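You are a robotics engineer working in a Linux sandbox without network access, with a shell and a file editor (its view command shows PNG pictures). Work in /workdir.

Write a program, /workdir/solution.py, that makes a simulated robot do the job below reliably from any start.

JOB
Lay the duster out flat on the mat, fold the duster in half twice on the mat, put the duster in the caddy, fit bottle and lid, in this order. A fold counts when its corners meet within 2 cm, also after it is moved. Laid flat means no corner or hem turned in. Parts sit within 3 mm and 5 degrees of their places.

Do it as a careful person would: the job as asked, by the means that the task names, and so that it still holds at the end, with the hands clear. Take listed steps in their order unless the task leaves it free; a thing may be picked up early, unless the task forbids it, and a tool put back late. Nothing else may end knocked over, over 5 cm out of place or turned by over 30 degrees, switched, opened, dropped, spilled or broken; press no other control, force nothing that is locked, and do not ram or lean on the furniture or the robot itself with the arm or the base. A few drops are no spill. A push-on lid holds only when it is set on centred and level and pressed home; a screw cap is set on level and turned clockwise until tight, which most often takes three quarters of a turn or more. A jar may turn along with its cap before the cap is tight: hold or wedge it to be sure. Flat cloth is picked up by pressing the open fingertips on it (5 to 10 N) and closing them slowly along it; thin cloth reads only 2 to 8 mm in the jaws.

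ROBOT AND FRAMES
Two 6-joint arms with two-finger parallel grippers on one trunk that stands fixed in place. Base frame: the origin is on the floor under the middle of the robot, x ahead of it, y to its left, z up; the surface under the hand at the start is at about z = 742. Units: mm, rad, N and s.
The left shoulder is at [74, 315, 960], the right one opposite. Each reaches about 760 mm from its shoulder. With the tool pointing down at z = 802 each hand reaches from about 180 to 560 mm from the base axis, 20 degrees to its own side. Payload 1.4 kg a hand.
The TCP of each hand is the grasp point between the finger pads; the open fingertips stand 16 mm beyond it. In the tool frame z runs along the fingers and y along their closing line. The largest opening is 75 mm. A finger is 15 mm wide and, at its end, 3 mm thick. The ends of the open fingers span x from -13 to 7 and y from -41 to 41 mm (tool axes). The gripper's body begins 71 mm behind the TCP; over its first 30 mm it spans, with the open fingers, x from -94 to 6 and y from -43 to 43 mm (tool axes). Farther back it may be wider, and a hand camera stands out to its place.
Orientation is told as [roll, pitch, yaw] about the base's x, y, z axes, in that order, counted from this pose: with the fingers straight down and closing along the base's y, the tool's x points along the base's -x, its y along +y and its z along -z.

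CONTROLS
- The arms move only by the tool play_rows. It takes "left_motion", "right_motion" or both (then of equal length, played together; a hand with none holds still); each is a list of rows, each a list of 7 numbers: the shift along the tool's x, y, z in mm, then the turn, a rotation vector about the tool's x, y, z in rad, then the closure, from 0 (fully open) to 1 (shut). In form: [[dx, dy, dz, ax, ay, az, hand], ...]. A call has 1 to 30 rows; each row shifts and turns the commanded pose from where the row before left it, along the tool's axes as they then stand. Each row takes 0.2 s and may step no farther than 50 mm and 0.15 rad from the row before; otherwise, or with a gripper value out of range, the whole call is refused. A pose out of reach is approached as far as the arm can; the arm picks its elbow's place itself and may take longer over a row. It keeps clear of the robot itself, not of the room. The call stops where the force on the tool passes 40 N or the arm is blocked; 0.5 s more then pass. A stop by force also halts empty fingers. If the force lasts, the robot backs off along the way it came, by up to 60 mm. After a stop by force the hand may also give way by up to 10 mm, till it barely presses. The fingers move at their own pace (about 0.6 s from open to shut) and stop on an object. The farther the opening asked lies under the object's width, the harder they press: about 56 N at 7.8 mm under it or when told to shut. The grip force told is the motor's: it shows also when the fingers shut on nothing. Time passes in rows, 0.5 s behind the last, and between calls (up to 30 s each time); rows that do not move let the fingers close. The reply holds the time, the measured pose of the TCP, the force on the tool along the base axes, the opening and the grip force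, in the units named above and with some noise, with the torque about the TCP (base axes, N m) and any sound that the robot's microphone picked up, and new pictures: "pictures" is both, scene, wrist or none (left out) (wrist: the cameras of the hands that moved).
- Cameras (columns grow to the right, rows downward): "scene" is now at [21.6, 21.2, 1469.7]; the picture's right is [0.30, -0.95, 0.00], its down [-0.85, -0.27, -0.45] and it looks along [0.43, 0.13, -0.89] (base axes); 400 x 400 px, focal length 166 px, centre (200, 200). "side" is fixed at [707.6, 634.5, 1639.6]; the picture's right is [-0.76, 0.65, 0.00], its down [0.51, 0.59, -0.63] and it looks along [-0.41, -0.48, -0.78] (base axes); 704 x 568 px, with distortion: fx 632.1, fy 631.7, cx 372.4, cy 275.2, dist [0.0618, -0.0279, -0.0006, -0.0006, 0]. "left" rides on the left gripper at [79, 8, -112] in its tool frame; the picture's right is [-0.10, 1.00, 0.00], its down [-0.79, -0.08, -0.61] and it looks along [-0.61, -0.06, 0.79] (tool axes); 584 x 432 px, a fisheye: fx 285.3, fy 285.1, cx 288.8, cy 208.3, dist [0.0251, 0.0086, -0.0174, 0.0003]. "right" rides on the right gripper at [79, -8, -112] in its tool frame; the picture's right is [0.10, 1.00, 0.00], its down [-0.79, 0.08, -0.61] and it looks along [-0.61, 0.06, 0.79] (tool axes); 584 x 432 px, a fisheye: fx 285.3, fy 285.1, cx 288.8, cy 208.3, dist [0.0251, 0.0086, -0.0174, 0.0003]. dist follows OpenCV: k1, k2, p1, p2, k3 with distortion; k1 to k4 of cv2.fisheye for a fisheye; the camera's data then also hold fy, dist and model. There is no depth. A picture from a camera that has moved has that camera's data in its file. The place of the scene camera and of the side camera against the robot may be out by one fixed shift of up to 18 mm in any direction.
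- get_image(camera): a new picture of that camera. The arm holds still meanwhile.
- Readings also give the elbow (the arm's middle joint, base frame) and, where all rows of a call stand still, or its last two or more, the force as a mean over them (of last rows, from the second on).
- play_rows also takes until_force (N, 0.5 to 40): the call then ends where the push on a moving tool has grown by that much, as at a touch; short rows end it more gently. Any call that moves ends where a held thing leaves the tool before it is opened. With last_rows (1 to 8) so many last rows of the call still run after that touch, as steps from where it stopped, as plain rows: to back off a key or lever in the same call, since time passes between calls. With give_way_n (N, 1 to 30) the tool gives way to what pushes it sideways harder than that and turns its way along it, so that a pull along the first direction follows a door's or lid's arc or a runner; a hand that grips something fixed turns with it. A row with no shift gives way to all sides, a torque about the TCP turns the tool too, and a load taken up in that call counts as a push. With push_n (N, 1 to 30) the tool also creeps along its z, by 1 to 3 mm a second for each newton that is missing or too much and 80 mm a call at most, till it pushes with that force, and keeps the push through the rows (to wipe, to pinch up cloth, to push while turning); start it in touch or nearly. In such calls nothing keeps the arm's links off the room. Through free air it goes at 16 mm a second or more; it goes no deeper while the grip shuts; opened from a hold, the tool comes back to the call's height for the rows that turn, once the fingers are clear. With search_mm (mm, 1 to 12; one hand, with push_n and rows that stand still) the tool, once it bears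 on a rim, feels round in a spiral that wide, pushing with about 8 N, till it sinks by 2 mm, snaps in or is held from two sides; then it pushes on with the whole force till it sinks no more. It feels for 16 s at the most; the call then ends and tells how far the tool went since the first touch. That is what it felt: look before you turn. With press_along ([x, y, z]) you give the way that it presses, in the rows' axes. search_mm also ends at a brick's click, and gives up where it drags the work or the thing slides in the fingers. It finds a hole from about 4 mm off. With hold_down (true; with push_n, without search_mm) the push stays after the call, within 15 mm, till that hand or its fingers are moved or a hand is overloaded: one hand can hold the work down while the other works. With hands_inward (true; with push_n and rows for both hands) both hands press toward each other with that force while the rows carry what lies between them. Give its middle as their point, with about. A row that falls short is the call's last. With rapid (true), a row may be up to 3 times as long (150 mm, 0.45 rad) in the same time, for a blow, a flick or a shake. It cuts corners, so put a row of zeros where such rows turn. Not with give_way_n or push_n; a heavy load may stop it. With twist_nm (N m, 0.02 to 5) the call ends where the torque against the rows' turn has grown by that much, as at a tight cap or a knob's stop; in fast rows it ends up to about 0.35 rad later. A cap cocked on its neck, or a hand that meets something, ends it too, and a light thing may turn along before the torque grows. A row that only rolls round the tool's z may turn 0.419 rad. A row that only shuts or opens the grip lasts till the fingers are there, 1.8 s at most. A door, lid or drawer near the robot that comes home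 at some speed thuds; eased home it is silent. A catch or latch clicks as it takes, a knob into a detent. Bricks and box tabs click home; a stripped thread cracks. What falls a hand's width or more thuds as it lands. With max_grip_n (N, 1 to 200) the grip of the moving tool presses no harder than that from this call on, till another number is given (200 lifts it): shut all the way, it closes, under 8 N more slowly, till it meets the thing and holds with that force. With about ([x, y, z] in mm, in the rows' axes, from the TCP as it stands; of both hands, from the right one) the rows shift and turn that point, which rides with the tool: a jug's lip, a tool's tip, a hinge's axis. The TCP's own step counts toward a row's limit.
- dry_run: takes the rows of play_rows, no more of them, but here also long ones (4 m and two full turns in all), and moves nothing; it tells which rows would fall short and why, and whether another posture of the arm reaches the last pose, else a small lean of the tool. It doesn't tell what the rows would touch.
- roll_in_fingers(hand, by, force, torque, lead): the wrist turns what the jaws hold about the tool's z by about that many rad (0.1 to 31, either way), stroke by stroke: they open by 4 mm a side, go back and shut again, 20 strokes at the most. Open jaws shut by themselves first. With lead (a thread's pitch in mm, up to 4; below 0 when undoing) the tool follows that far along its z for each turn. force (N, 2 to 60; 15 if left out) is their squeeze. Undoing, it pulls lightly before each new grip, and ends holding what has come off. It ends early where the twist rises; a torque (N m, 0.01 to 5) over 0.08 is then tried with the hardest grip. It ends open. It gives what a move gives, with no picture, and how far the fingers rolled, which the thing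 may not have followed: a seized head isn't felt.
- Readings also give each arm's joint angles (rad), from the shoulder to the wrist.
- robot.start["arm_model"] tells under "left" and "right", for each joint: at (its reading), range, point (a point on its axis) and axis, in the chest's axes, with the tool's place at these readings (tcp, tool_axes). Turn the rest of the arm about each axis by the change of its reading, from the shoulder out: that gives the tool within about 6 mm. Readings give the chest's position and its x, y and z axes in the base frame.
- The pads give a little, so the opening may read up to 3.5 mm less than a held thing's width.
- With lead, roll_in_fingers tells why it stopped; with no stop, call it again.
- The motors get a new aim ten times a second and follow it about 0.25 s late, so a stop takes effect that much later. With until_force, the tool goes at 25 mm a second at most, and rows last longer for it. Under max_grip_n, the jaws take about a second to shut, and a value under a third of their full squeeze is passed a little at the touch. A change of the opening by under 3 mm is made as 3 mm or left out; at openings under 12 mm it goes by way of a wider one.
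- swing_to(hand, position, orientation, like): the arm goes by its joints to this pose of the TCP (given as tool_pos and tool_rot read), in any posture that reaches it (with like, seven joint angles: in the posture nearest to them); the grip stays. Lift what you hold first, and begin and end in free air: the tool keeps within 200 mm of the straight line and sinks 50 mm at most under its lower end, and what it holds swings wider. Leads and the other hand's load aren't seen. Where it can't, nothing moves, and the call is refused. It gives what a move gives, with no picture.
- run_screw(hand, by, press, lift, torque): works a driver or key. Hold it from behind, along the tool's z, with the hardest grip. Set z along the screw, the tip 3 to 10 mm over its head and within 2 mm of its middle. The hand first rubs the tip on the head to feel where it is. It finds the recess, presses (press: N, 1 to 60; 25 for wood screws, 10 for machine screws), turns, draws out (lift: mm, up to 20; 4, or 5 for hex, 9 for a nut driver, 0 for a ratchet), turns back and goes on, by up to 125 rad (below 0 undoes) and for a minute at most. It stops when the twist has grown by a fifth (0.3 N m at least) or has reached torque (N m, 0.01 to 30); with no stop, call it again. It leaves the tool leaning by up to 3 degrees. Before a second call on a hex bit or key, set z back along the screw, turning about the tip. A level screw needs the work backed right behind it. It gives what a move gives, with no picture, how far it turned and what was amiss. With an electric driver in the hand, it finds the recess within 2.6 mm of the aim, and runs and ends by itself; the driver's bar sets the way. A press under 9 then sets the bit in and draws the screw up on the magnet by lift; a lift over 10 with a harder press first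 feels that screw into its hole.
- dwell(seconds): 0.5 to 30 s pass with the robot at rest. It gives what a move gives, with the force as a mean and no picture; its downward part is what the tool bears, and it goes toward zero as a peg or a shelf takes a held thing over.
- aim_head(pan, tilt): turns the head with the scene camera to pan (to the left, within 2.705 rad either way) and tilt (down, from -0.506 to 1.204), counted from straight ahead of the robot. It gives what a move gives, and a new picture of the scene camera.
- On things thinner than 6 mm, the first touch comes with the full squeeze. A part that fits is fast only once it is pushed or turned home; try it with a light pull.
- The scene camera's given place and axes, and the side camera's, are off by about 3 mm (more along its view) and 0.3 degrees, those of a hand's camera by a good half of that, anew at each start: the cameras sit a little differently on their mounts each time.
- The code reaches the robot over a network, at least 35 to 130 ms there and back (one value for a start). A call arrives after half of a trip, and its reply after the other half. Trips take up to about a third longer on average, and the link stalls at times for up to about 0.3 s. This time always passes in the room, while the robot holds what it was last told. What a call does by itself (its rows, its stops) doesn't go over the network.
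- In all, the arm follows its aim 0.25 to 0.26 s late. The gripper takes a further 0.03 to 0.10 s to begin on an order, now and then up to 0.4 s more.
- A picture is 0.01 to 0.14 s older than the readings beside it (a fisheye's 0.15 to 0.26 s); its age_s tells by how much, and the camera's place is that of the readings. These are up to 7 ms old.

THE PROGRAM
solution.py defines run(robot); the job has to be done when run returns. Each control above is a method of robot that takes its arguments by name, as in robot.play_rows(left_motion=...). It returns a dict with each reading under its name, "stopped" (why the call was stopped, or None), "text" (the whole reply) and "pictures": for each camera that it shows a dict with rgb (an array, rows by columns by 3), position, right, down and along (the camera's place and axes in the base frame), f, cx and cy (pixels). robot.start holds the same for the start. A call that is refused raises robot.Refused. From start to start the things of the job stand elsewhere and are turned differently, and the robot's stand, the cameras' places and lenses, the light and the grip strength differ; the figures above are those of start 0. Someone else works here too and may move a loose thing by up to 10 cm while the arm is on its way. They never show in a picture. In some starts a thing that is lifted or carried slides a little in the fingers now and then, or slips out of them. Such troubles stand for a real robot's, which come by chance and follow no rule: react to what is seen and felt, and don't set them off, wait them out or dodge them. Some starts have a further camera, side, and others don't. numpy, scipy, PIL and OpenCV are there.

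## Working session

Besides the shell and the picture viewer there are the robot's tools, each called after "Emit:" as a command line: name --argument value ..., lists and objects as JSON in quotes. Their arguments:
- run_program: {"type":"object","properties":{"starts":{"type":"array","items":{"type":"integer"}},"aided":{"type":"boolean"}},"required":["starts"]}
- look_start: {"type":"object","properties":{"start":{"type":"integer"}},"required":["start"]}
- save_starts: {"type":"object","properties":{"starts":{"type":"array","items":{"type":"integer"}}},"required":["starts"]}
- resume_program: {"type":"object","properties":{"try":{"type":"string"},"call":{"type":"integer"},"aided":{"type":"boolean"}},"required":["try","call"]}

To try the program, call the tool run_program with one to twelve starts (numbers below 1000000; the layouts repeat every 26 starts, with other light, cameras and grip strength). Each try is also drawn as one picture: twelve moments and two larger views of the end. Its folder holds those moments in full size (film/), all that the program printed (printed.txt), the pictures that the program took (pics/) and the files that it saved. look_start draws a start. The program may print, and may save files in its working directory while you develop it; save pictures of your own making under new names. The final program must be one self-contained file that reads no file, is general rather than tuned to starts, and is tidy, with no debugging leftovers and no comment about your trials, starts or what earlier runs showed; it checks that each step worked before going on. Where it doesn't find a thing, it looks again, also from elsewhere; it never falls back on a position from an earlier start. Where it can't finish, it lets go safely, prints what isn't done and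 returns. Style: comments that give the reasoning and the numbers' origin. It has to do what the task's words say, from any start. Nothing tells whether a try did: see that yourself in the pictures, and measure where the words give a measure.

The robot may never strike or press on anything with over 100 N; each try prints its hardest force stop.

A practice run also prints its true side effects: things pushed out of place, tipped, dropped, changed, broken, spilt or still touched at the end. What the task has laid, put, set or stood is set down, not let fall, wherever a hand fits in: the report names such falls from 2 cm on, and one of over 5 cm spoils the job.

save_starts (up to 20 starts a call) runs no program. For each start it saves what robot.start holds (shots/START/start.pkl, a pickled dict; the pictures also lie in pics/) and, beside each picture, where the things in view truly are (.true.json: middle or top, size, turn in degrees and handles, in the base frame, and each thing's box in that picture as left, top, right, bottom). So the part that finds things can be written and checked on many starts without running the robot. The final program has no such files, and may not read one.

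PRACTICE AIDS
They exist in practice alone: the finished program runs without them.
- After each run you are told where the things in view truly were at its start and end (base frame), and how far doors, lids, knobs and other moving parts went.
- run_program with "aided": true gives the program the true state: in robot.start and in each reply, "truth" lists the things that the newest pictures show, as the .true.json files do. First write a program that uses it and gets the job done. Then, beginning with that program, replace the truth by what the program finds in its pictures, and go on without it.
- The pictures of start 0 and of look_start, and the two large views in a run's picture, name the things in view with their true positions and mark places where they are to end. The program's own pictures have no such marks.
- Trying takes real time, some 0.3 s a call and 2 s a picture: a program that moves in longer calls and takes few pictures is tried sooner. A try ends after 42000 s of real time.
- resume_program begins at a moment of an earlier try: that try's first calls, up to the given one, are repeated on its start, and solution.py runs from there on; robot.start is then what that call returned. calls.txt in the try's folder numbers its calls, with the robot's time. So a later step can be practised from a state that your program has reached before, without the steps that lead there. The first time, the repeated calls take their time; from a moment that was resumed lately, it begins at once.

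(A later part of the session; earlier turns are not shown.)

```bash
cd /workdir; cat src/p03_arm.py
```

```text
# ----------------------------------------------------------------------------
# The arms: self-calibration on the mat, and moves that allow for friction
# ----------------------------------------------------------------------------

class Calibration:
    """Kalman filter for how an arm truly stands, given its readings.

    The readings are off by up to 6 degrees. Every hand picture that shows the
    mat's edges tells the camera's true pose, and so trains this model. All
    places in the program are thereby counted from the mat.

    Unknowns, as (mean, spread), from fits of this model to the arms:"""

    PRIOR = np.array(
        [(0, .015), (0, .02), (0, .02), (0, .05), (0, .05), (0, .06)]              # joint offsets, rad
        + [(.42, .15), (.08, .05), (.05, .05), (.07, .1), (.15, .1), (.12, .1)]    # twist per rad of lag
        + [(0, 1e-6), (.0008, .0005), (0, .0015), (.007, .004), (.008, .01), (.004, .01)]  # sag per N m
        + [(0, 1.5), (0, 1.5), (0, 4), (0, .003), (0, .003), (0, .003)]            # tool shift and turn
        + [(6, 14), (0, 14), (0, 5), (0, .008), (-.015, .008)])                    # base shift and lean
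    UNMODELLED = np.diag(np.square([0.8, 0.8, 0.6, 0.002, 0.002, 0.002]))          # what such fits leave

    def __init__(self, hand):
        self.hand = hand
        self.mean = self.PRIOR[:, 0].copy()
        self.cov = np.diag(self.PRIOR[:, 1] ** 2)

    def pose(self, q, lag):
        """The true TCP and tool axes, and how they change with the unknowns."""
        p, rot, points, axes = forward(self.hand, q)
        # Rough masses (kg) of the links and the hand; only the trend with posture matters.
        masses = [(1, points[1:3].mean(0), 1.2), (2, points[2:4].mean(0), 1.0),
                  (4, points[4], 0.85), (5, p - rot @ (30, 0, 95), 0.8)]
        load = 9.81e-3 * sum(m * (np.arange(6) <= link) * cross2(c - points, axes) for link, c, m in masses)
        m = self.mean
        p, rot, points, axes = forward(self.hand, q + m[:6] + m[6:12] * lag + m[12:18] * load)
        joints = np.vstack([np.cross(axes, p - points).T, axes.T])
        arm, lean = p + rot @ m[18:21] - points[0], turn([m[27], m[28], 0])
        base = np.vstack([np.c_[np.eye(3), np.cross(np.eye(3)[:2], arm).T], np.c_[np.zeros((3, 3)), np.eye(3)[:, :2]]])
        slope = np.hstack([joints, joints * lag, joints * load, np.kron(np.eye(2), rot), base])
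        return points[0] + m[24:27] + lean @ arm, lean @ rot @ turn(m[21:24]), slope

    def joints_for(self, p, rot):
        """The readings at which the tool truly has this pose. At an end stop it gives up 1 degree rather than 1 mm."""
        q, weights = np.clip(inverse(self.hand, p, rot)[0], JOINT_MIN, JOINT_MAX), np.repeat((1, 57), 3)
        for _ in range(6):
            true_p, true_rot, slope = self.pose(q, np.zeros(6))
            error = weights * np.r_[p - true_p, turn_vector(rot @ true_rot.T)]
            bounds = np.maximum(JOINT_MIN - q, -0.3), np.minimum(JOINT_MAX - q, 0.3)
            step = lsq_linear(weights[:, None] * slope[:, :6], error, bounds, method="bvls").x
            q = q + step
            if norm(step) < 0.002:
                break
        return q

    def correct(self, view, read, q, lag, mat):
        """Gives the view its true place, and the tool's as view.tool; learns from the mat's edges, if given."""
        p, rot, slope = self.pose(q, lag)
        offset, mount = read[1].T @ (view.p - read[0]), read[1].T @ view.rot
        rays = []
        if mat is not None:
            rays = view.rays(mat_border(view))
            rays = rays[np.abs(mat.outside(border_misfit(mat, MAT_Z, rays, p + rot @ offset, rot @ mount)[1])) < 90]
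        spread = slope @ self.cov @ slope.T + self.UNMODELLED
        whiten = np.linalg.cholesky(np.linalg.inv(spread)).T
        x, view.support = np.zeros(6), 0

        def misfit(x):
            tool = turn(x[3:]) @ rot
            return view.focal[0] * border_misfit(mat, MAT_Z, rays, p + x[:3] + tool @ offset, tool @ mount)[0]

        def slope_at(x):
            steps = np.diag([0.1] * 3 + [0.0003] * 3)
            return np.array([(misfit(x + s) - misfit(x - s)) / (2 * s.sum()) for s in steps]).T

        if len(rays) >= 30:
            # Neighbouring border points err together, so each counts as if good to 1 px only.
            first = np.clip(view.focal[0] * np.sqrt(np.trace(spread[3:, 3:])) + 2, 3, 25)
            for width in np.repeat(np.geomspace(first, 0.7, 5), 3):
                r, grad = misfit(x), slope_at(x)
                # What hides the mat gives false edges inside it, never outside.
                weight = 1 / (1 + (r / width / np.where(r > 0, 1 + width / 8, 1)) ** 2) ** 2 / max(width / 2, 1) ** 2
                info = grad.T @ (weight[:, None] * grad)
                pull = grad.T @ (weight * (grad @ x - r))
                x = np.linalg.solve(info + whiten.T @ whiten, pull)
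            r = misfit(x)
            support = int(np.sum(np.abs(r) < 0.8))
            if support >= max(25, 0.4 * len(r)) and np.mean(r > 2.5) < 0.08 and norm(whiten @ x) < 7:
                view.support = support
                gain = self.cov @ slope.T @ whiten.T @ whiten
                self.mean += gain @ x
                self.cov -= gain @ (spread - np.linalg.inv(info + whiten.T @ whiten)) @ gain.T
            else:
                x = np.zeros(6)
        view.tool = p + x[:3], turn(x[3:]) @ rot
        view.p, view.rot = view.tool[0] + view.tool[1] @ offset, view.tool[1] @ mount
        view.surprise = x


class Arm:
    # Friction leaves each joint about this far short of its command (readings against commands).
    FRICTION = np.array([0.005, 0.018, 0.016, 0.011, 0.010, 0.009])
    STIFFNESS = np.array([80.0, 80.0, 80.0, 10.0, 10.0, 10.0])   # N m / rad; agrees with the force readings

    def __init__(self, hand, reply):
        self.hand = hand
        self.calibration = Calibration(hand)
        self.closure = 0.0
        self.grip = None    # how it pinches the duster, while it does
        self.in_step = True     # whether the commanded pose is known exactly
        self.take(reply)
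        self.anchor()

    def take(self, reply):
        rot = Rotation.from_euler("xyz", reply[self.hand + "_tool_rot"]).as_matrix() @ FINGERS_DOWN
        self.read = np.array(reply[self.hand + "_tool_pos"], float), rot
        self.q = inverse(self.hand, *self.read)[0]
        self.width, self.joints = reply[self.hand + "_width"], list(reply[self.hand + "_joint angles"])
        self.squeeze = reply[self.hand + "_finger_force"]
        self.force = np.array(reply.get(self.hand + "_mean force", reply[self.hand + "_force"]), float)

    def anchor(self):
        """Takes the present readings for the commanded pose."""
        self.sent, self.aim, self.lead = self.read, self.q.copy(), np.zeros(6)
        self.goal = self.pose()
        self.stance = stance_of(*self.goal)

    def lag(self):
        return np.clip(self.q - inverse(self.hand, *self.sent)[0], -0.04, 0.04)

    def pose(self):
        return self.calibration.pose(self.q, self.lag())[:2]

    def tips(self):
        p, rot = self.pose()
        return p + rot @ (-3, 0, TIP)

    def command(self, q):
        """Joint command that brings the arm to q: it leads by the friction, the way each joint goes."""
        step = q - self.aim
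        moving = np.abs(step) > 0.0015
        self.lead = np.where(moving, np.sign(step) * self.FRICTION, self.lead)
        self.aim = np.where(moving, q, self.aim)
        return np.clip(q + self.lead, JOINT_MIN - 0.03, JOINT_MAX + 0.03)

    def pushing(self, pose, force, point=(-3, 0, TIP)):
        """Joint command for a pose in which a point of the tool bears on something: it bends the soft joints just so far."""
        self.goal, q = pose, self.calibration.joints_for(*pose)
        p, rot, points, axes = forward(self.hand, q)
        return self.command(q + np.cross(axes, p + rot @ point - points) @ force / 1000 / self.STIFFNESS)

    def row_to(self, q, closure):
        p, rot = forward(self.hand, q)[:2]
        row = [*(self.sent[1].T @ (p - self.sent[0])), *turn_vector(self.sent[1].T @ rot), closure]
        self.sent = p, rot
        return [float(v) for v in row]


def rest_stance(hand):
    """Up and out to the side, out of the other hand's way and of the head's view."""
    return Stance((280, 400 * SIDE[hand], 965), 0, 0.15)


def raised(hand, p, rot):
    """This pose moved up over everything on the table, and inward where the reach asks for it."""
    inward = -at(along(bearing(hand, p)), 0)
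    for back in range(0, 120, 15):
        higher = at(p, max(p[2], 915)) + back * inward
        if reaches(hand, higher, rot, spare=5, margin=0):
            return higher, rot
    return p, rot


def rows_needed(hand, q0, q1):
    """A row may go 50 mm and 0.15 rad at most; the fastest eighth of the move sets the pace.

    Shoulder and elbow lift the arm's weight, and fall behind if asked for more than 0.1 rad a row."""
    poses = [forward(hand, q)[:2] for q in np.linspace(q0, q1, 9)]
    pace = max(max(norm(p1 - p0) / 46, norm(turn_vector(rot0.T @ rot1)) / 0.138)
               for (p0, rot0), (p1, rot1) in zip(poses, poses[1:]))
    return max(1, int(np.ceil(8 * pace)), int(np.ceil((np.abs(q1 - q0) / (.14, .1, .1, .16, .16, .16)).max())))


def straight(starts, legs):
    """The hands' stances at each row on straight lines; each leg is ({hand: stance}, mm to a row)."""
    for goals, step in legs:
        # The yaw is counted from the arm's bearing, so it never passes the last joint's end stops.
        ends = {hand: [np.r_[s.tips, wrap(s.yaw - bearing(hand, s.tips)), s.pitch, s.roll] for s in (starts[hand], goal)]
                for hand, goal in goals.items()}
        count = int(np.ceil(max(max(norm((b - a)[:3]) / step, norm((b - a)[3:]) / 0.12, 1) for a, b in ends.values())))
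        for share in np.arange(1, count + 1) / count:
            between = {hand: a + share * (b - a) for hand, (a, b) in ends.items()}
            yield {hand: Stance(x[:3], x[3] + bearing(hand, x), *x[4:]) for hand, x in between.items()}
        starts = goals


class Rig:
    """Both arms and the cameras. Poses given to it are true ones: (TCP, tool axes)."""

    def __init__(self, robot):
        self.robot = robot
        self.arms = {hand: Arm(hand, robot.start) for hand in SIDE}
        self.mat = self.caddy = None
        self.floor = None   # the part of the mat that is clear of other things
        self.room = {}      # boxes to keep out of, by name, as (footprint, top)
        self.chance = np.random.default_rng(0)      # so that no second look is from just the same place

    def take(self, reply):
        for arm in self.arms.values():
            arm.take(reply)
        return reply

    def angles(self, hand):
        return inverse(hand, *self.arms[hand].goal)[0]

    def room_gap(self, hand, q):
        """How clear one arm is of the table, the boxes and the robot's body."""
        shape = balls(hand, q)
        gaps = [body_gap(hand, q), (shape[1:, 2] - shape[1:, 3]).min() - MAT_Z]
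        for square, top in self.room.values():
            gaps.append((np.hypot(square.distance(shape), np.maximum(shape[:, 2] - top, 0)) - shape[:, 3]).min())
        return min(gaps)

    def arms_gap(self, angles):
        """How clear the arms are of each other with these hands at these joint angles, and the other as it stands.

        The robot refuses a row by its own readings, so those must be clear too; 12 mm are for the commands' lead."""
        angles = {hand: angles[hand] if hand in angles else self.angles(hand) for hand in SIDE}
        least = gap(*(balls(hand, q) for hand, q in angles.items()))
        if least < 60:
            errors = {hand: arm.calibration.mean for hand, arm in self.arms.items()}
            least = min(least + 6, gap(*(balls(hand, q - errors[hand][:6]) - np.r_[errors[hand][24:27], 0]
                                         for hand, q in angles.items())))
        return least - 12

    def clearance(self, angles):
        return min(self.arms_gap(angles), *(self.room_gap(hand, q) for hand, q in angles.items()))

    def stance_gap(self, *steps):
        """The least clearance in mm over these {hand: stance}."""
        return min(self.clearance(angles_of(poses_of(stances))) for stances in steps)

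    def kept_apart(self, stances):
        """Where the arms would meet, these hands lean away from each other until they don't."""
        left, right = (stances.get(hand, arm.stance).tips for hand, arm in self.arms.items())
        inward, best = unit(unit((right - left)[:2]) + (0, -1)), (-np.inf, stances)
        for lean in np.arange(0, 0.9, 0.04):
            leant = {hand: stance.swung(SIDE[hand] * lean * inward) for hand, stance in stances.items()}
            best = max(best, (self.arms_gap(angles_of(poses_of(leant))), leant), key=lambda b: b[0])
            if best[0] >= 0:
                break
        return best[1]

    def play(self, commands, still=0, **options):
        """Plays joint commands, given for each hand as a list of (angles, closure)."""
        steps = {hand: [] for hand in commands}
        last = {hand: inverse(hand, *self.arms[hand].sent)[0] for hand in commands}
        for step in zip(*commands.values()):
            parts = 1 if options.get("rapid") else max(rows_needed(hand, last[hand], q) for hand, (q, _) in zip(commands, step))
            for hand, (q, closure) in zip(commands, step):
                steps[hand] += [(between, closure) for between in np.linspace(last[hand], q, parts + 1)[1:]]
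                last[hand], self.arms[hand].closure = q, closure
        for hand in commands:
            steps[hand] += [(last[hand], self.arms[hand].closure)] * still
        count = max(map(len, steps.values()))
        for first in range(0, count, 30):
            before = {hand: self.arms[hand].sent for hand in commands}
            rows = {hand + "_motion": [self.arms[hand].row_to(*step) for step in steps[hand][first:first + 30]]
                    for hand in commands}
            try:
                reply = self.take(self.robot.play_rows(**rows, **options))
            except self.robot.Refused as refusal:
                for hand, sent in before.items():
                    self.arms[hand].anchor()
                    self.arms[hand].sent = sent
                raise Knocked(str(refusal))
            # A row that falls short ends the call as well, but is told under a name of its own.
            stopped = reply["stopped"] or next((name for name in reply if "out of reach" in name), None)
            if not stopped:
                continue
            say('SHORT', [reply[n] for n in reply if 'out of reach' in n], 'gap', self.arms_gap({h: a.q + a.calibration.mean[:6] for h, a in self.arms.items()}), [np.round(a.q, 3).tolist() for a in self.arms.values()]) #DEV
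            for arm in self.arms.values():     # after a stop the robot commands the pose that it measures
                arm.sent, arm.in_step = arm.read if arm.hand in commands else arm.sent, False
            if "left the tool" not in stopped or any(self.arms[hand].grip is None for hand in commands):
                for hand in commands:
                    self.arms[hand].anchor()
                raise Knocked(stopped)
            # Cloth that shifts between closing jaws stops a call too, so go on; the caller checks its grip.
            row = re.search(r"row (\d+)", stopped)
            done = min(first + (int(row.group(1)) if row else 30), count - 1)
            return self.play({hand: steps[hand][done:] for hand in commands}, **options)

    def fall_into_step(self, hand):
        """Rows only shift the commanded pose. After a call was cut short, this tells the robot the pose itself."""
        arm = self.arms[hand]
        angles = Rotation.from_matrix(arm.sent[1] @ FINGERS_DOWN).as_euler("xyz")
        try:
            before = arm.read[0] #DEV
            self.take(self.robot.swing_to(hand=hand, position=arm.sent[0].tolist(), orientation=angles.tolist(), like=arm.joints))
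            say('INSTEP', hand, arm.read[0] - before) #DEV
            arm.in_step = True
        except self.robot.Refused as refusal:
            print("swing_to:", refusal)

    def follow(self, path, still=0, **options):
        """Goes by the joints through a list of {hand: pose}, a row or more to each."""
        commands = {}
        for hand, goal in path[-1].items():
            arm = self.arms[hand]
            commands[hand] = [(arm.command(arm.calibration.joints_for(*poses[hand])), arm.closure) for poses in path]
            arm.goal = goal
        self.play(commands, still, **options)

    def parted(self, poses):
        """Poses a little way off, to which these hands get with the arms drawing apart from the start."""
        start = angles_of(poses)

        def moved(hand, outward, up):
            q = inverse(hand, poses[hand][0] + up * UP, poses[hand][1])[0]
            return q - (outward, 0, 0, 0, 0, 0)

        def merit(end):
            steps = [{hand: start[hand] + share * (q - start[hand]) for hand, q in end.items()} for share in (0.1, 0.4, 1)]
            room = min(0, *(self.room_gap(hand, q) for step in steps for hand, q in step.items()))
            return np.dot([self.arms_gap(step) for step in steps], (6, 1, 0.3)) + 8 * room

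        ways = [[moved(hand, outward, up) for outward in (0, 0.2) for up in (0, 40) if up or not outward or p[2] > 790]
                for hand, (p, _) in poses.items()]
        best = max((dict(zip(poses, ends)) for ends in product(*ways)), key=merit)
        return {hand: forward(hand, q)[:2] for hand, q in best.items()}

    def swing(self, goals, still=0):
        """By the joints to these poses or stances, round about if the straight way is not clear."""
        poses = {hand: goal.pose(hand) if isinstance(goal, Stance) else goal for hand, goal in goals.items()}
        now, first = {hand: self.arms[hand].goal for hand in goals}, []

        def aside(where):
            return {hand: stance_of(*pose).moved((0, 55 * SIDE[hand], 45)).pose(hand) for hand, pose in where.items()}

        def least_gap(route):
            stops = [np.array([*angles_of(stop).values()]) for stop in [now] + route + [poses]]
            return min(self.clearance(dict(zip(poses, q))) for a, b in zip(stops, stops[1:]) for q in np.linspace(a, b, 12))

        if self.arms_gap({}) < -5:  # from so near, the robot lets the arms only part
            now = self.parted(now)
            first = [now]
        rest = {hand: rest_stance(hand).pose(hand) for hand in goals}
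        risen, above = ({hand: raised(hand, *where[hand]) for hand in goals} for where in (now, poses))
        routes = [[], [above], [risen], [risen, above], [aside(poses)], [aside(now)], [aside(now), aside(poses)],
                  [risen, aside(above), aside(poses)], [aside(now), aside(risen), aside(above), aside(poses)]]
        routes += [[risen, {**risen, hand: above[hand]}, above] for hand in goals]
        routes += [[aside(risen), rest, {**rest, hand: aside(above)[hand]}, aside(above)] for hand in goals]
        enough = min(5, *(self.clearance(angles_of(end)) - 3 for end in (now, poses)))
        route = next((route for route in routes if least_gap(route) >= enough), None)
        if route is None:
            route = max(routes, key=least_gap)
            say('tight swing', least_gap(route), enough) #DEV
            if least_gap(route) < min(enough - 5, -18):   # more than the balls and boxes have to spare
                raise Failed("no clear way for the arm")
        for hand, goal in goals.items():
            self.arms[hand].stance = goal if isinstance(goal, Stance) else stance_of(*goal)
        self.follow(first + route + [poses], still)
        for hand in goals:
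            if not self.arms[hand].in_step:
                self.fall_into_step(hand)
                self.follow([{hand: poses[hand]}], still)

    def line(self, *legs, still=0, **options):
        """Straight from stance to stance; each leg is ({hand: stance}, mm to a row)."""
        steps = [self.kept_apart(stances) for stances in straight({hand: arm.stance for hand, arm in self.arms.items()}, legs)]
        for hand, stance in steps[-1].items():
            self.arms[hand].stance = stance
        self.follow([poses_of(stances) for stances in steps], still, **options)

    def shifted(self, hands, shift):
        return {hand: self.arms[hand].stance.moved(shift) for hand in hands}

    def press(self, hands, force, still=1):
        """Leans the fingertips on what is under them."""
        self.play({hand: [(self.arms[hand].pushing(self.arms[hand].goal, -share * force * UP), self.arms[hand].closure)
                          for share in (0.5, 1)] for hand in hands}, still)

    def rub(self, shifts, widths, force, rows, still=1):
        """Slides the hands by these shifts with a downward force, while the jaws go to these openings."""
        commands = {}
        for hand, shift in shifts.items():
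            arm = self.arms[hand]
            closures = np.linspace(arm.closure, 1 - widths[hand] / OPENING, rows + 1)[1:]
            # Small steps under 12 mm would go by way of a wider opening, so that part is one step.
            closures[:-1] = np.minimum(closures[:-1], 0.8)
            start, step, commands[hand] = arm.stance, arm.grip.step * (closures[-1] > 0.9), []
            for row, closure in enumerate(closures, 1):
                arm.stance = start.moved(shift * row / rows)
                if step:
                    arm.stance.roll = np.arcsin(step / max(OPENING * (1 - closure), 10 + 1.5 * abs(step)))
                # A row that only works the jaws may last 1.8 s; with a hair of roll it lasts 0.2 s.
                hair = (0, 0, 0, 0, 0, 0.002 * ((rows - row) % 2))
                commands[hand].append((arm.pushing(arm.stance.pose(hand), -force * UP) + hair, float(closure)))
        self.play(commands, still)

    def slide(self, legs, force):
        """Drags the fingertips over the mat with a downward force; each leg is a shift for each hand.

        The soft wrists would trail by 2 cm, so the commands also allow for friction of 0.6 times that force."""
        commands = {hand: [] for hand in legs[0]}
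        for shifts in legs:
            rows = int(np.ceil(max(map(norm, shifts.values())) / 7))
            for hand, shift in shifts.items():
                arm = self.arms[hand]
                for _ in range(rows):
                    arm.stance = arm.stance.moved(at(shift / rows, 0))
                    commands[hand].append((arm.pushing(arm.stance.pose(hand), force * at(0.6 * unit(shift), -1)), arm.closure))
        self.play(commands, still=1)

    def settle(self, hands, within=2.0, tries=3):
        """Takes out what friction has left between each hand and its goal."""
        for _ in range(tries):
            commands = {}
            for hand in hands:
                arm = self.arms[hand]
                p, rot = arm.pose()
                if norm(p - arm.goal[0]) + 100 * norm(turn_vector(rot @ arm.goal[1].T)) <= within + 0.5:
                    continue
                error = arm.calibration.joints_for(*arm.goal) - arm.calibration.joints_for(p, rot)
                lead, way = inverse(hand, *arm.sent)[0] - arm.q, np.sign(error)
                # A joint that is pushed the right way already needs the rest of the way on top;
                # one that must turn back needs its friction the other way as well.
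                moving = np.abs(error) > np.array([1, 1, 1, 2, 2, 4]) * 0.001
                arm.lead = np.where(moving, way * np.maximum(way * lead, 0.85 * Arm.FRICTION), lead)
                arm.aim = arm.q + error * moving
                commands[hand] = [(arm.aim + arm.lead, arm.closure)]
            if not commands:
                return
            self.play(commands, still=1)

    def grip(self, widths, still=0, **options):
        """Moves the jaws to these openings; the row lasts until they are there."""
        self.play({hand: [(inverse(hand, *self.arms[hand].sent)[0], 1 - width / OPENING)]
                   for hand, width in widths.items()}, still, **options)

    def look(self, hand, learn=True):
        """A picture from a hand at rest, with its true place. learn=False leaves the calibration alone."""
        arm = self.arms[hand]
        for _ in range(4):
            view = View(self.robot.get_image(camera=hand)["pictures"][hand])
            # A picture is older than its given place, so it is of use only if the arm had come to rest.
            if norm(view.p - arm.read[0] - arm.read[1] @ hand_camera(hand)[0]) < 2.5:
                break
            say('stale', norm(view.p - arm.read[0] - arm.read[1] @ hand_camera(hand)[0])) #DEV
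            self.take(self.robot.dwell(seconds=0.5))
        arm.calibration.correct(view, arm.read, arm.q, arm.lag(), self.mat if learn else None)
        rows, cols = view.rgb.shape[:2]
        covered = behind_gripper(np.stack(np.meshgrid(np.arange(cols), np.arange(rows)), -1), arm.width).astype(np.uint8)
        for *centre, radius in balls(OTHER[hand], self.angles(OTHER[hand])):
            size = view.focal[0] * (radius + 15) / max(norm(centre - view.p), 100)
            cv2.circle(covered, tuple(int(x) for x in view.project(centre)[0]), int(size), 1, -1)
        view.covered = covered > 0
        return view
```

```bash
cd /workdir; cat src/p07_pinching.py src/p06_cloth_sight.py
```

```text
# ----------------------------------------------------------------------------
# Pinching the duster
# ----------------------------------------------------------------------------

PRESS = 6.0         # N; the task says 5 to 10
HELD = 0.9          # empty jaws read 0, one doubled layer about 1.6 mm
# Ways to pinch a corner, closing along one of its hems: how far the jaws' middle is along
# that hem and in from it, and their opening. The next is tried when one gets no hold.
PINCHES = [(25, 15, 42), (30, 17, 46), (39, 16, 44)]
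PITCHES = sorted(np.arange(-0.5, 0.81, 0.1), key=abs)


def survey(rig, hands, square, distance=420):
    """Looks at the duster where it should be, and again from elsewhere if part of it is hidden; None if it is not on the mat."""
    duster, views = None, []
    for _ in range(3):
        views += look_at(rig, hands, spread_over(square, MAT_Z), distance, unlike=views)
        try:
            duster = Duster(views[-len(hands):], rig.mat.centre)
        except Failed:
            square, distance = rig.mat, 480
            continue
        if duster.unseen < 15 or len(hands) == 1:
            break
        square = Square(duster.centre, 0, np.abs(duster.border - duster.centre).max())
    return duster


def stances_at(rig, hand, tips, yaws, pitches=PITCHES):
    """Ways to set both fingertips down at this place at about one of these yaws, as (cost, stance), the best first.

    Far places need the hand swung forward, which works only when it faces away from its shoulder."""
    found, home = [], bearing(hand, tips)
    wanted = wrap(np.array(yaws) - home)
    for yaw in {*np.clip(wanted[:, None] + (0, 0.2, -0.2, 0.45, -0.45, 0.8, -0.8), -1.8, 1.8).ravel()}:
        for pitch in pitches:
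            # A swung hand stands on one edge of its fingers, which should be the one at this place.
            edge = at(5 * np.clip(pitch / 0.15, -1, 1) * along(home + yaw), 6 * abs(np.sin(pitch)))
            stance = Stance(tips + edge, home + yaw, pitch)
            pose = stance.leant(hand, 0)
            if (reaches(hand, *pose, spare=20) and reaches(hand, *stance.moved(25 * UP).leant(hand, 0))
                    and rig.room_gap(hand, inverse(hand, *pose)[0]) > 0):
                found.append((2.5 * np.abs(yaw - wanted).min() + 0.8 * abs(pitch), stance))
                break
    return sorted(found, key=lambda f: f[0])


class Grip:
    """A hand's way of pinching the duster by a spot of its outline.

    The hand shifts by `draw` while the jaws shut, so that the finger on the
    side of the duster's body stays put and only the other one gathers cloth."""

    def __init__(self, spot, stance, bite, draw, cost, layers=0):
        self.spot, self.bite, self.cost = spot, bite, cost
        self.draw = float(draw @ left_of(along(stance.yaw)))
        # With one finger on the mat and one on so many layers, the hand is rolled to touch with both.
        self.step = 2.0 * layers * np.sign(self.draw)
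        self.stance = Stance(stance.tips + layers * UP, stance.yaw, stance.pitch, np.arcsin(self.step / bite))

    def shift(self, stance):
        return at(self.draw * left_of(along(stance.yaw)), 0)

    def shut(self):
        return self.stance.moved(self.shift(self.stance))

    def over(self, height):
        """A swung hand comes down along its fingers."""
        return self.stance.moved(at(-max(self.stance.pitch, 0) * max(height - 12, 0) * along(self.stance.yaw), height))

    def approach(self):
        return self.over(75).moved(at(-12 * along(self.stance.yaw), 0))

    def overhang(self, way):
        """How far the spot lies beyond the shut jaws in this direction, as the cloth lay."""
        return float((self.spot.tip - self.shut().tips)[:2] @ way)


def grips_at(rig, hand, spot, offset, closing, bite, drawn=False, cost=0.0, layers=0):
    """Grips at an offset from the spot that close along a direction, the best first."""
    tips = at(spot.tip[:2] + offset, MAT_Z)
    if any(box.distance(tips) < bite / 2 + 8 for box, _ in rig.room.values()):
        return []
    return [Grip(spot, stance, bite, drawn * bite / 2 * closing, cost + more, layers)
            for more, stance in stances_at(rig, hand, tips, heading(closing) + np.array([-0.5, 0.5]) * np.pi)]


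def spot_grips(rig, hand, spot, style=0, toward=None):
    """Grips for a corner or a point of a hem, the best first; `toward` is the way to the other hand.

    The weave bends easily only along the hems, so the jaws close along one: if they can,
    across the way to the other hand, as the ridge in them would else run on as a long pleat."""
    reach, inset, bite = PINCHES[style]
    if not isinstance(spot, Corner):
        return grips_at(rig, hand, spot, -inset * spot.out, left_of(spot.out), bite)
    if spot.angle < 1.1:    # several layers rolled to a point
        return grips_at(rig, hand, spot, -32 * spot.out, left_of(spot.out), 45)
    grips = []
    for way, run, side in zip(spot.ways, spot.runs, (1, -1)):
        offset = (reach + inset * max(1 / np.tan(spot.angle), 0)) * way + side * inset * left_of(way)
        cost = 0.6 * ramp(run, 70, 30) + (0 if toward is None else 2.5 * abs(way @ unit(toward)))
        grips += grips_at(rig, hand, spot, offset, way, bite, drawn=True, cost=cost)
    return sorted(grips, key=lambda grip: grip.cost)


def grips_gap(rig, grips):
    """The least clearance on the way down to these grips and while they shut."""
    return rig.stance_gap(*({hand: stage(grip) for hand, grip in grips.items()}
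                            for stage in (Grip.approach, lambda grip: grip.stance, Grip.shut)))


def holding(rig):
    return [hand for hand, arm in rig.arms.items() if arm.grip and arm.closure == 1 and HELD < arm.width < 24]


def find_again(view, spot):
    """How far from where it was seen before a close look shows the spot; None if the duster is not there."""
    sighting, shifts = Sighting(view, spot.tip, 90), []
    if isinstance(spot, Corner):
        for other in sighting.corners:
            point, miss = meeting((spot.eye, other.eye), (spot.tip, other.tip))
            level = view.on_plane(view.project(other.tip), spot.tip[2])[0]
            # Two looks from much the same side don't tell the height.
            crossed = norm(np.cross(unit(point - spot.eye), unit(point - other.eye))) > 0.35
            tip = point if crossed and miss < 5 and MAT_Z - 4 < point[2] < MAT_Z + 40 else level
            if other.out @ spot.out > 0.6 and norm(tip[:2] - spot.tip[:2]) < 24:
                shifts.append(at(tip - spot.tip, 0))
    elif not spot.raised:
        steps = np.arange(-20.0, 21.0)
        cells = sighting.cell(spot.tip[:2] + np.outer(steps, spot.out))
        cloth = sighting.cloth[cells]
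        edges = np.flatnonzero(cloth[:-1] & ~cloth[1:] & ~sighting.blind[cells][1:])
        shifts = [at(steps[edge] * spot.out, 0) for edge in edges]
    if shifts:
        return min(shifts, key=norm)
    inner, outer = (sighting.cell(spot.tip[:2] + np.outer(reach, spot.out)) for reach in ((-14, -32), (22, 45)))
    return np.zeros(3) if (sighting.cloth | sighting.hidden)[inner].any() and not sighting.cloth[outer].all() else None


def pinch(rig, grips, force=PRESS, lift=30):
    """Pinches up the duster with {hand: grip}, and tells which hands got hold of it.

    Someone may have moved it while the arm was on its way, so each hand looks again from close by."""
    for hand, grip in grips.items():
        rig.arms[hand].closure, rig.arms[hand].grip = 1 - grip.bite / OPENING, grip
    rig.swing({hand: grip.approach() for hand, grip in grips.items()}, still=3)
    shifts = {hand: find_again(rig.look(hand), grip.spot) if grip.spot else np.zeros(3) for hand, grip in grips.items()}
    if any(shift is None for shift in shifts.values()):
        raise Failed("the duster is no longer where it was")

    def over(height):
        return {hand: grip.over(height).moved(shifts[hand]) for hand, grip in grips.items()}

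    rig.line((over(40), 25), (over(12), 14), still=1)
    rig.settle(grips, tries=1)
    rig.line((over(2), 10))
    rig.press(grips, force)
    dev_pinch(rig, grips, shifts) #DEV
    rig.rub({hand: grip.shift(grip.stance) for hand, grip in grips.items()}, dict.fromkeys(grips, 0.0), force, 6, still=2)
    rig.line((rig.shifted(grips, 10 * UP), 8), (rig.shifted(grips, lift * UP), 15))
    say('lifted', [rig.arms[h].width for h in grips]) #DEV
    missed = [hand for hand in grips if hand not in holding(rig)]
    if missed:  # a mere wisp of cloth must not be dragged off
        rig.grip(dict.fromkeys(missed, 30))
    return [hand for hand in grips if hand not in missed]


def take_hold(rig, grips):
    """Pinches; a hand that misses tries the other ways of pinching its spot."""
    pinch(rig, grips)
    for hand, grip in grips.items():
        for style in range(1, len(PINCHES)):
            if hand in holding(rig):
                break
            # Like the first in yaw, as the way on was planned with that.
            choices = [g for g in spot_grips(rig, hand, grip.spot, style) if grips_gap(rig, {hand: g}) > 0]
            if choices:
                pinch(rig, {hand: min(choices, key=lambda g: g.cost + abs(wrap(g.stance.yaw - grip.stance.yaw)))})
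    return holding(rig)


def let_go(rig, hands, wider=22):
    """Opens on the mat as the pinch closed, and further, which smooths its ridge out again; then rises."""
    arms = {hand: rig.arms[hand] for hand in hands}
    widths = {hand: min(arm.grip.bite + wider, OPENING) for hand, arm in arms.items()}
    rig.press(hands, 2.5)
    rig.rub({hand: -arm.grip.shift(arm.stance) * widths[hand] / arm.grip.bite for hand, arm in arms.items()}, widths, 2.5, 7)
    rise(rig, hands)


def rise(rig, hands):
    for hand in hands:
        rig.arms[hand].grip = None
    rig.line((rig.shifted(hands, 20 * UP), 10), (rig.shifted(hands, 100 * UP), 40))


class TwoHands:
    """Both hands on the duster, to be moved and turned as one."""

    def __init__(self, stances):
        self.stances = stances
        left, right = stances["left"].tips, stances["right"].tips
        self.width, self.middle, self.line = norm(left - right), (left + right)[:2] / 2, heading(left - right)

    def yaw(self, hand, place, twist):
        """The hand's yaw, counted from its bearing, when it has turned along with the duster."""
        stance = self.stances[hand]
        home = bearing(hand, stance.tips)
        return wrap(stance.yaw - home) + twist + home - bearing(hand, place)

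    def over(self, middle, height, twist, width):
        places = {hand: middle + side * along(self.line + twist) * width / 2 for hand, side in SIDE.items()}
        return {hand: Stance(at(place, MAT_Z + height), bearing(hand, place) + np.clip(self.yaw(hand, place, twist), -1.8, 1.8))
                for hand, place in places.items()}


def set_down(rig):
    """Lowers whatever the hands still hold of the duster, well inside the mat's edges, and lets go."""
    hands = holding(rig)
    if hands:
        middle = np.mean([rig.arms[hand].stance.tips for hand in hands], axis=0)
        shift = at(rig.floor.nearest(middle, 130) - middle[:2], 0)
        # From over the caddy it must first clear the rim, hanging at full length.
        up = max(1020 - middle[2], 0) * UP if rig.floor.outside(middle) > 20 else 0 * UP
        rig.line((rig.shifted(hands, up), 30), (rig.shifted(hands, up + shift), 30),
                 ({hand: s.raised_to(MAT_Z + 8) for hand, s in rig.shifted(hands, shift).items()}, 20))
        let_go(rig, hands, 0)


def retreat(rig):
    """After a knock or a failed step: lets go, and gets both hands up and away."""
    for attempt in range(4):
        try:
            if attempt < 2:
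                set_down(rig)
            rig.grip(dict.fromkeys(SIDE, 55), still=2, max_grip_n=200)
            for arm in rig.arms.values():
                arm.grip = None
            low = [hand for hand, arm in rig.arms.items() if arm.stance.tips[2] < 850]
            if low and (attempt % 2 or rig.arms_gap({}) > -5):
                rig.follow([{hand: backed(rig.arms[hand].goal, distance) for hand in low} for distance in (25, 70)])
            park(rig, SIDE)
            return
        except Failed as failure:
            print("while backing off:", failure)
            say('FAILED retreat', failure) #DEV


# ----------------------------------------------------------------------------
# Seeing the duster
# ----------------------------------------------------------------------------

DUSTER = 295.0          # its side, as it measures when flat
CLOTH_Z = MAT_Z + 2     # where its hems lie


def borders(mask, origin):
    """The outer border of each part of a map: anticlockwise, a point to each mm."""
    contours, _ = cv2.findContours(mask.astype(np.uint8), cv2.RETR_EXTERNAL, cv2.CHAIN_APPROX_NONE)
    for contour in sorted(contours, key=cv2.contourArea, reverse=True):
        if cv2.contourArea(contour) < 300:
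            break
        points = ndimage.gaussian_filter1d(contour[:, 0, ::-1] + origin, 1.0, axis=0, mode="wrap")
        if np.sum(cross2(points, np.roll(points, -1, axis=0))) < 0:
            points = points[::-1]
        points = np.vstack([points, points[:1]])
        way = np.r_[0, np.cumsum(np.linalg.norm(np.diff(points, axis=0), axis=1))]
        yield np.c_[tuple(np.interp(np.arange(0, way[-1]), way, points[:, k]) for k in (0, 1))]


class Spot:
    """A point of the duster's outline, the way out of the cloth there, and where it was seen from.

    A `raised` one, such as a fold's edge, is placed only roughly by a single picture."""

    def __init__(self, tip, out, eye=None, raised=False):
        self.tip, self.out, self.eye, self.raised = at(tip, CLOTH_Z), out, eye, raised


class Corner(Spot):
    """A point that juts out of the duster's outline."""

    def __init__(self, border, index, eye):
        steps, ways, feet, self.runs, self.hems = np.arange(1, 200), [], [], [], []
        for side in (1, -1):
            edge = border[(index + side * steps) % len(border)]
            foot, way = edge[4:24].mean(0), unit(edge[14:24].mean(0) - edge[4:14].mean(0))
            straight = (np.abs(cross2(way, edge - foot)) < 2 + 0.08 * steps) & ((edge - foot) @ way > 0.9 * steps - 20)
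            self.runs.append(int(np.argmin(np.r_[straight, False])))
            self.hems.append(edge)
            ways.append(way)
            feet.append(foot)
        self.ways = ways    # along its two hems; the cloth is on the first one's left and the second one's right
        self.angle = float(np.arccos(np.clip(ways[0] @ ways[1], -1, 1)))
        super().__init__(border[index], unit([ways[0][1] - ways[1][1], ways[1][0] - ways[0][0]] - ways[0] - ways[1]), eye)
        self.apex = feet[0] + ways[0] * cross2(feet[1] - feet[0], ways[1]) / max(cross2(ways[0], ways[1]), 0.1)
        self.blunt = norm(self.apex - border[index])
        self.creases = 0.0

    def hem_spot(self, hem, distance):
        edge = self.hems[hem]
        way = unit(edge[distance + 20] - edge[distance - 20])
        return Spot(edge[distance], left_of(way) * (1 if hem else -1), self.eye)

    def rate(self):
        """0 to 1: how much it looks like a true corner that lies free.

        Those are square, sharp, smooth, and their hems run straight for a while.
        A fold that meets a hem looks much the same, but shows a crease or a round tip."""
        square = 0.25 + 0.75 * min(ramp(self.angle, 2.3, 1.75), 0.5 + 0.5 * ramp(self.angle, 0.8, 1.25))
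        sharp = 0.3 + 0.7 * ramp(self.blunt * np.sin(self.angle / 2), 5.5, 2.5)
        free = 0.25 + 0.45 * ramp(min(self.runs), 20, 60) + 0.3 * ramp(max(self.runs), 40, 130)
        self.quality = square * sharp * free * (0.45 + 0.55 * ramp(self.creases, 0.05, 0.02))


class Sighting:
    """The duster in one picture, as a map of the mat's plane with 1 mm to a cell."""

    def __init__(self, view, centre, half):
        cells = np.arange(-half, half + 1.0)
        grid = np.stack(np.meshgrid(centre[0] + cells, centre[1] + cells, [CLOTH_Z], indexing="ij"), -1)[:, :, 0]
        uv = view.project(grid).reshape(len(cells), len(cells), 2).astype(np.float32)

        def mapped(image):
            return cv2.remap(image.astype(np.float32), uv, None, cv2.INTER_LINEAR)

        self.origin, inside = grid[0, 0, :2], view.inside(uv)
        self.cloth = inside & (mapped(view.yellowness()) > 0.11)
        self.hidden = ~inside | (mapped(view.covered & ~view.yellow() & ~view.blue()) > 0.5)
        self.hidden &= ndimage.binary_dilation(ndimage.binary_erosion(self.hidden, iterations=3), iterations=4)
        self.blind = ndimage.binary_dilation(self.hidden, iterations=4)
        self.cloth = ndimage.binary_fill_holes(self.cloth)
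        shade = cv2.GaussianBlur(np.log(mapped(view.smooth[..., :2].sum(2)) + 10), (0, 0), 1.5)
        slope = np.hypot(*np.gradient(shade))
        within = ndimage.binary_erosion(self.cloth, iterations=6)
        self.corners = []
        for border in borders(self.cloth, self.origin):
            ahead, behind = np.roll(border, -14, axis=0) - border, border - np.roll(border, 14, axis=0)
            bend = np.arctan2(cross2(behind, ahead), np.sum(behind * ahead, axis=1))
            for index in np.flatnonzero((bend > 0.5) & (bend == ndimage.maximum_filter1d(bend, 25, mode="wrap"))):
                if self.blind[self.cell(border[(index + np.arange(-10, 11)) % len(border)])].any():
                    continue
                corner = Corner(border, index, view.p)
                near = within & (np.linalg.norm(grid - corner.tip, axis=2) < 42)
                corner.creases = float(np.percentile(slope[near], 95)) if near.any() else 1.0
                corner.rate()
                self.corners.append(corner)

    def cell(self, points):
        index = np.clip(np.round(np.asarray(points)[..., :2] - self.origin).astype(int), 0, len(self.cloth) - 1)
        return index[..., 0], index[..., 1]


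def meeting(eyes, points):
    """Where the rays from the eyes through the points pass nearest to each other, and by how much they miss."""
    across = [np.eye(3) - np.outer(*[unit(p - eye)] * 2) for eye, p in zip(eyes, points)]
    spot = np.linalg.solve(sum(across) + 1e-9 * np.eye(3), sum(a @ eye for a, eye in zip(across, eyes)))
    return spot, 2 * max(norm(a @ (spot - eye)) for a, eye in zip(across, eyes))


class Duster:
    """What one or two pictures tell of the duster: outline, area and corners."""

    def __init__(self, views, centre, half=MAT_HALF + 90):
        sightings = [Sighting(view, centre, half) for view in views]
        # A raised part hides some mat behind it, but another piece for each camera.
        mask = np.any([s.cloth for s in sightings], axis=0) & np.all([s.cloth | s.blind for s in sightings], axis=0)
        parts = blobs(mask, 2500)
        if not parts:
            raise Failed("the duster was not found")
        first, last, self.eye = sightings[0], sightings[-1], views[0].p
        self.border = next(borders(parts[0], first.origin))
        self.spread = parts[0].sum() / DUSTER**2
        self.centre = np.argwhere(parts[0]).mean(0) + first.origin
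        self.unseen = int(np.sum(first.blind[first.cell(self.border)] & last.blind[last.cell(self.border)]))
        self.corners, left_over = [], sorted(last.corners if last is not first else [], key=lambda c: -c.quality)
        for corner in sorted(first.corners, key=lambda c: -c.quality):
            for twin in left_over:
                spot, miss = meeting((corner.eye, twin.eye), (corner.tip, twin.tip))
                if miss < 6 and MAT_Z - 10 < spot[2] < MAT_Z + 50 and corner.out @ twin.out > 0.7:
                    left_over.remove(twin)
                    corner.tip, corner.out = spot, unit(corner.out + twin.out)
                    # What stands off the mat mostly has other layers under it.
                    corner.quality = (corner.quality + twin.quality) / 2 * (0.5 + 0.5 * ramp(spot[2], 775, 752))
                    break
            else:
                corner.quality *= 0.9 if last is first or last.blind[last.cell(corner.tip)] else 0.4
            self.corners.append(corner)
        for corner in left_over:
            corner.quality *= 0.9 if first.blind[first.cell(corner.tip)] else 0.4
        self.corners = [c for c in self.corners + left_over
                        if np.linalg.norm(self.border - c.tip[:2], axis=1).min() < 22]
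        self.corners.sort(key=lambda c: -c.quality)

    def rectangle(self, way):
        """The rectangle that its outline follows best, with its first axis nearest to this direction."""
        centre, size, angle = cv2.minAreaRect(self.border.astype(np.float32))
        turns = int(np.round(wrap(heading(way) - np.radians(angle)) / (np.pi / 2)))
        first = np.r_[centre, np.radians(angle) + turns * np.pi / 2, np.roll(size, turns) / 2]
        x = least_squares(lambda x: Square(x[:2], x[2], x[3:]).outside(self.border), first,
                          loss="soft_l1", f_scale=2, x_scale=[1, 1, 0.01, 1, 1]).x
        return Square(x[:2], x[2], x[3:])

    def tips(self, box):
        """The points of its outline that reach farthest toward the corners of this rectangle."""
        return np.array([self.border[np.argmax(self.border @ way)] for way in Square((0, 0), box.yaw, 1).corners()])

    def bulge(self, a, b):
        """How far the outline strays from the straight line between two of its points."""
        i, j = sorted(int(np.argmin(np.linalg.norm(self.border - p[:2], axis=1))) for p in (a, b))
        arcs = self.border[i:j + 1], np.vstack([self.border[j:], self.border[:i + 1]])
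        return min(float(np.abs(cross2(unit((b - a)[:2]), arc - a[:2])).max()) for arc in arcs)
```

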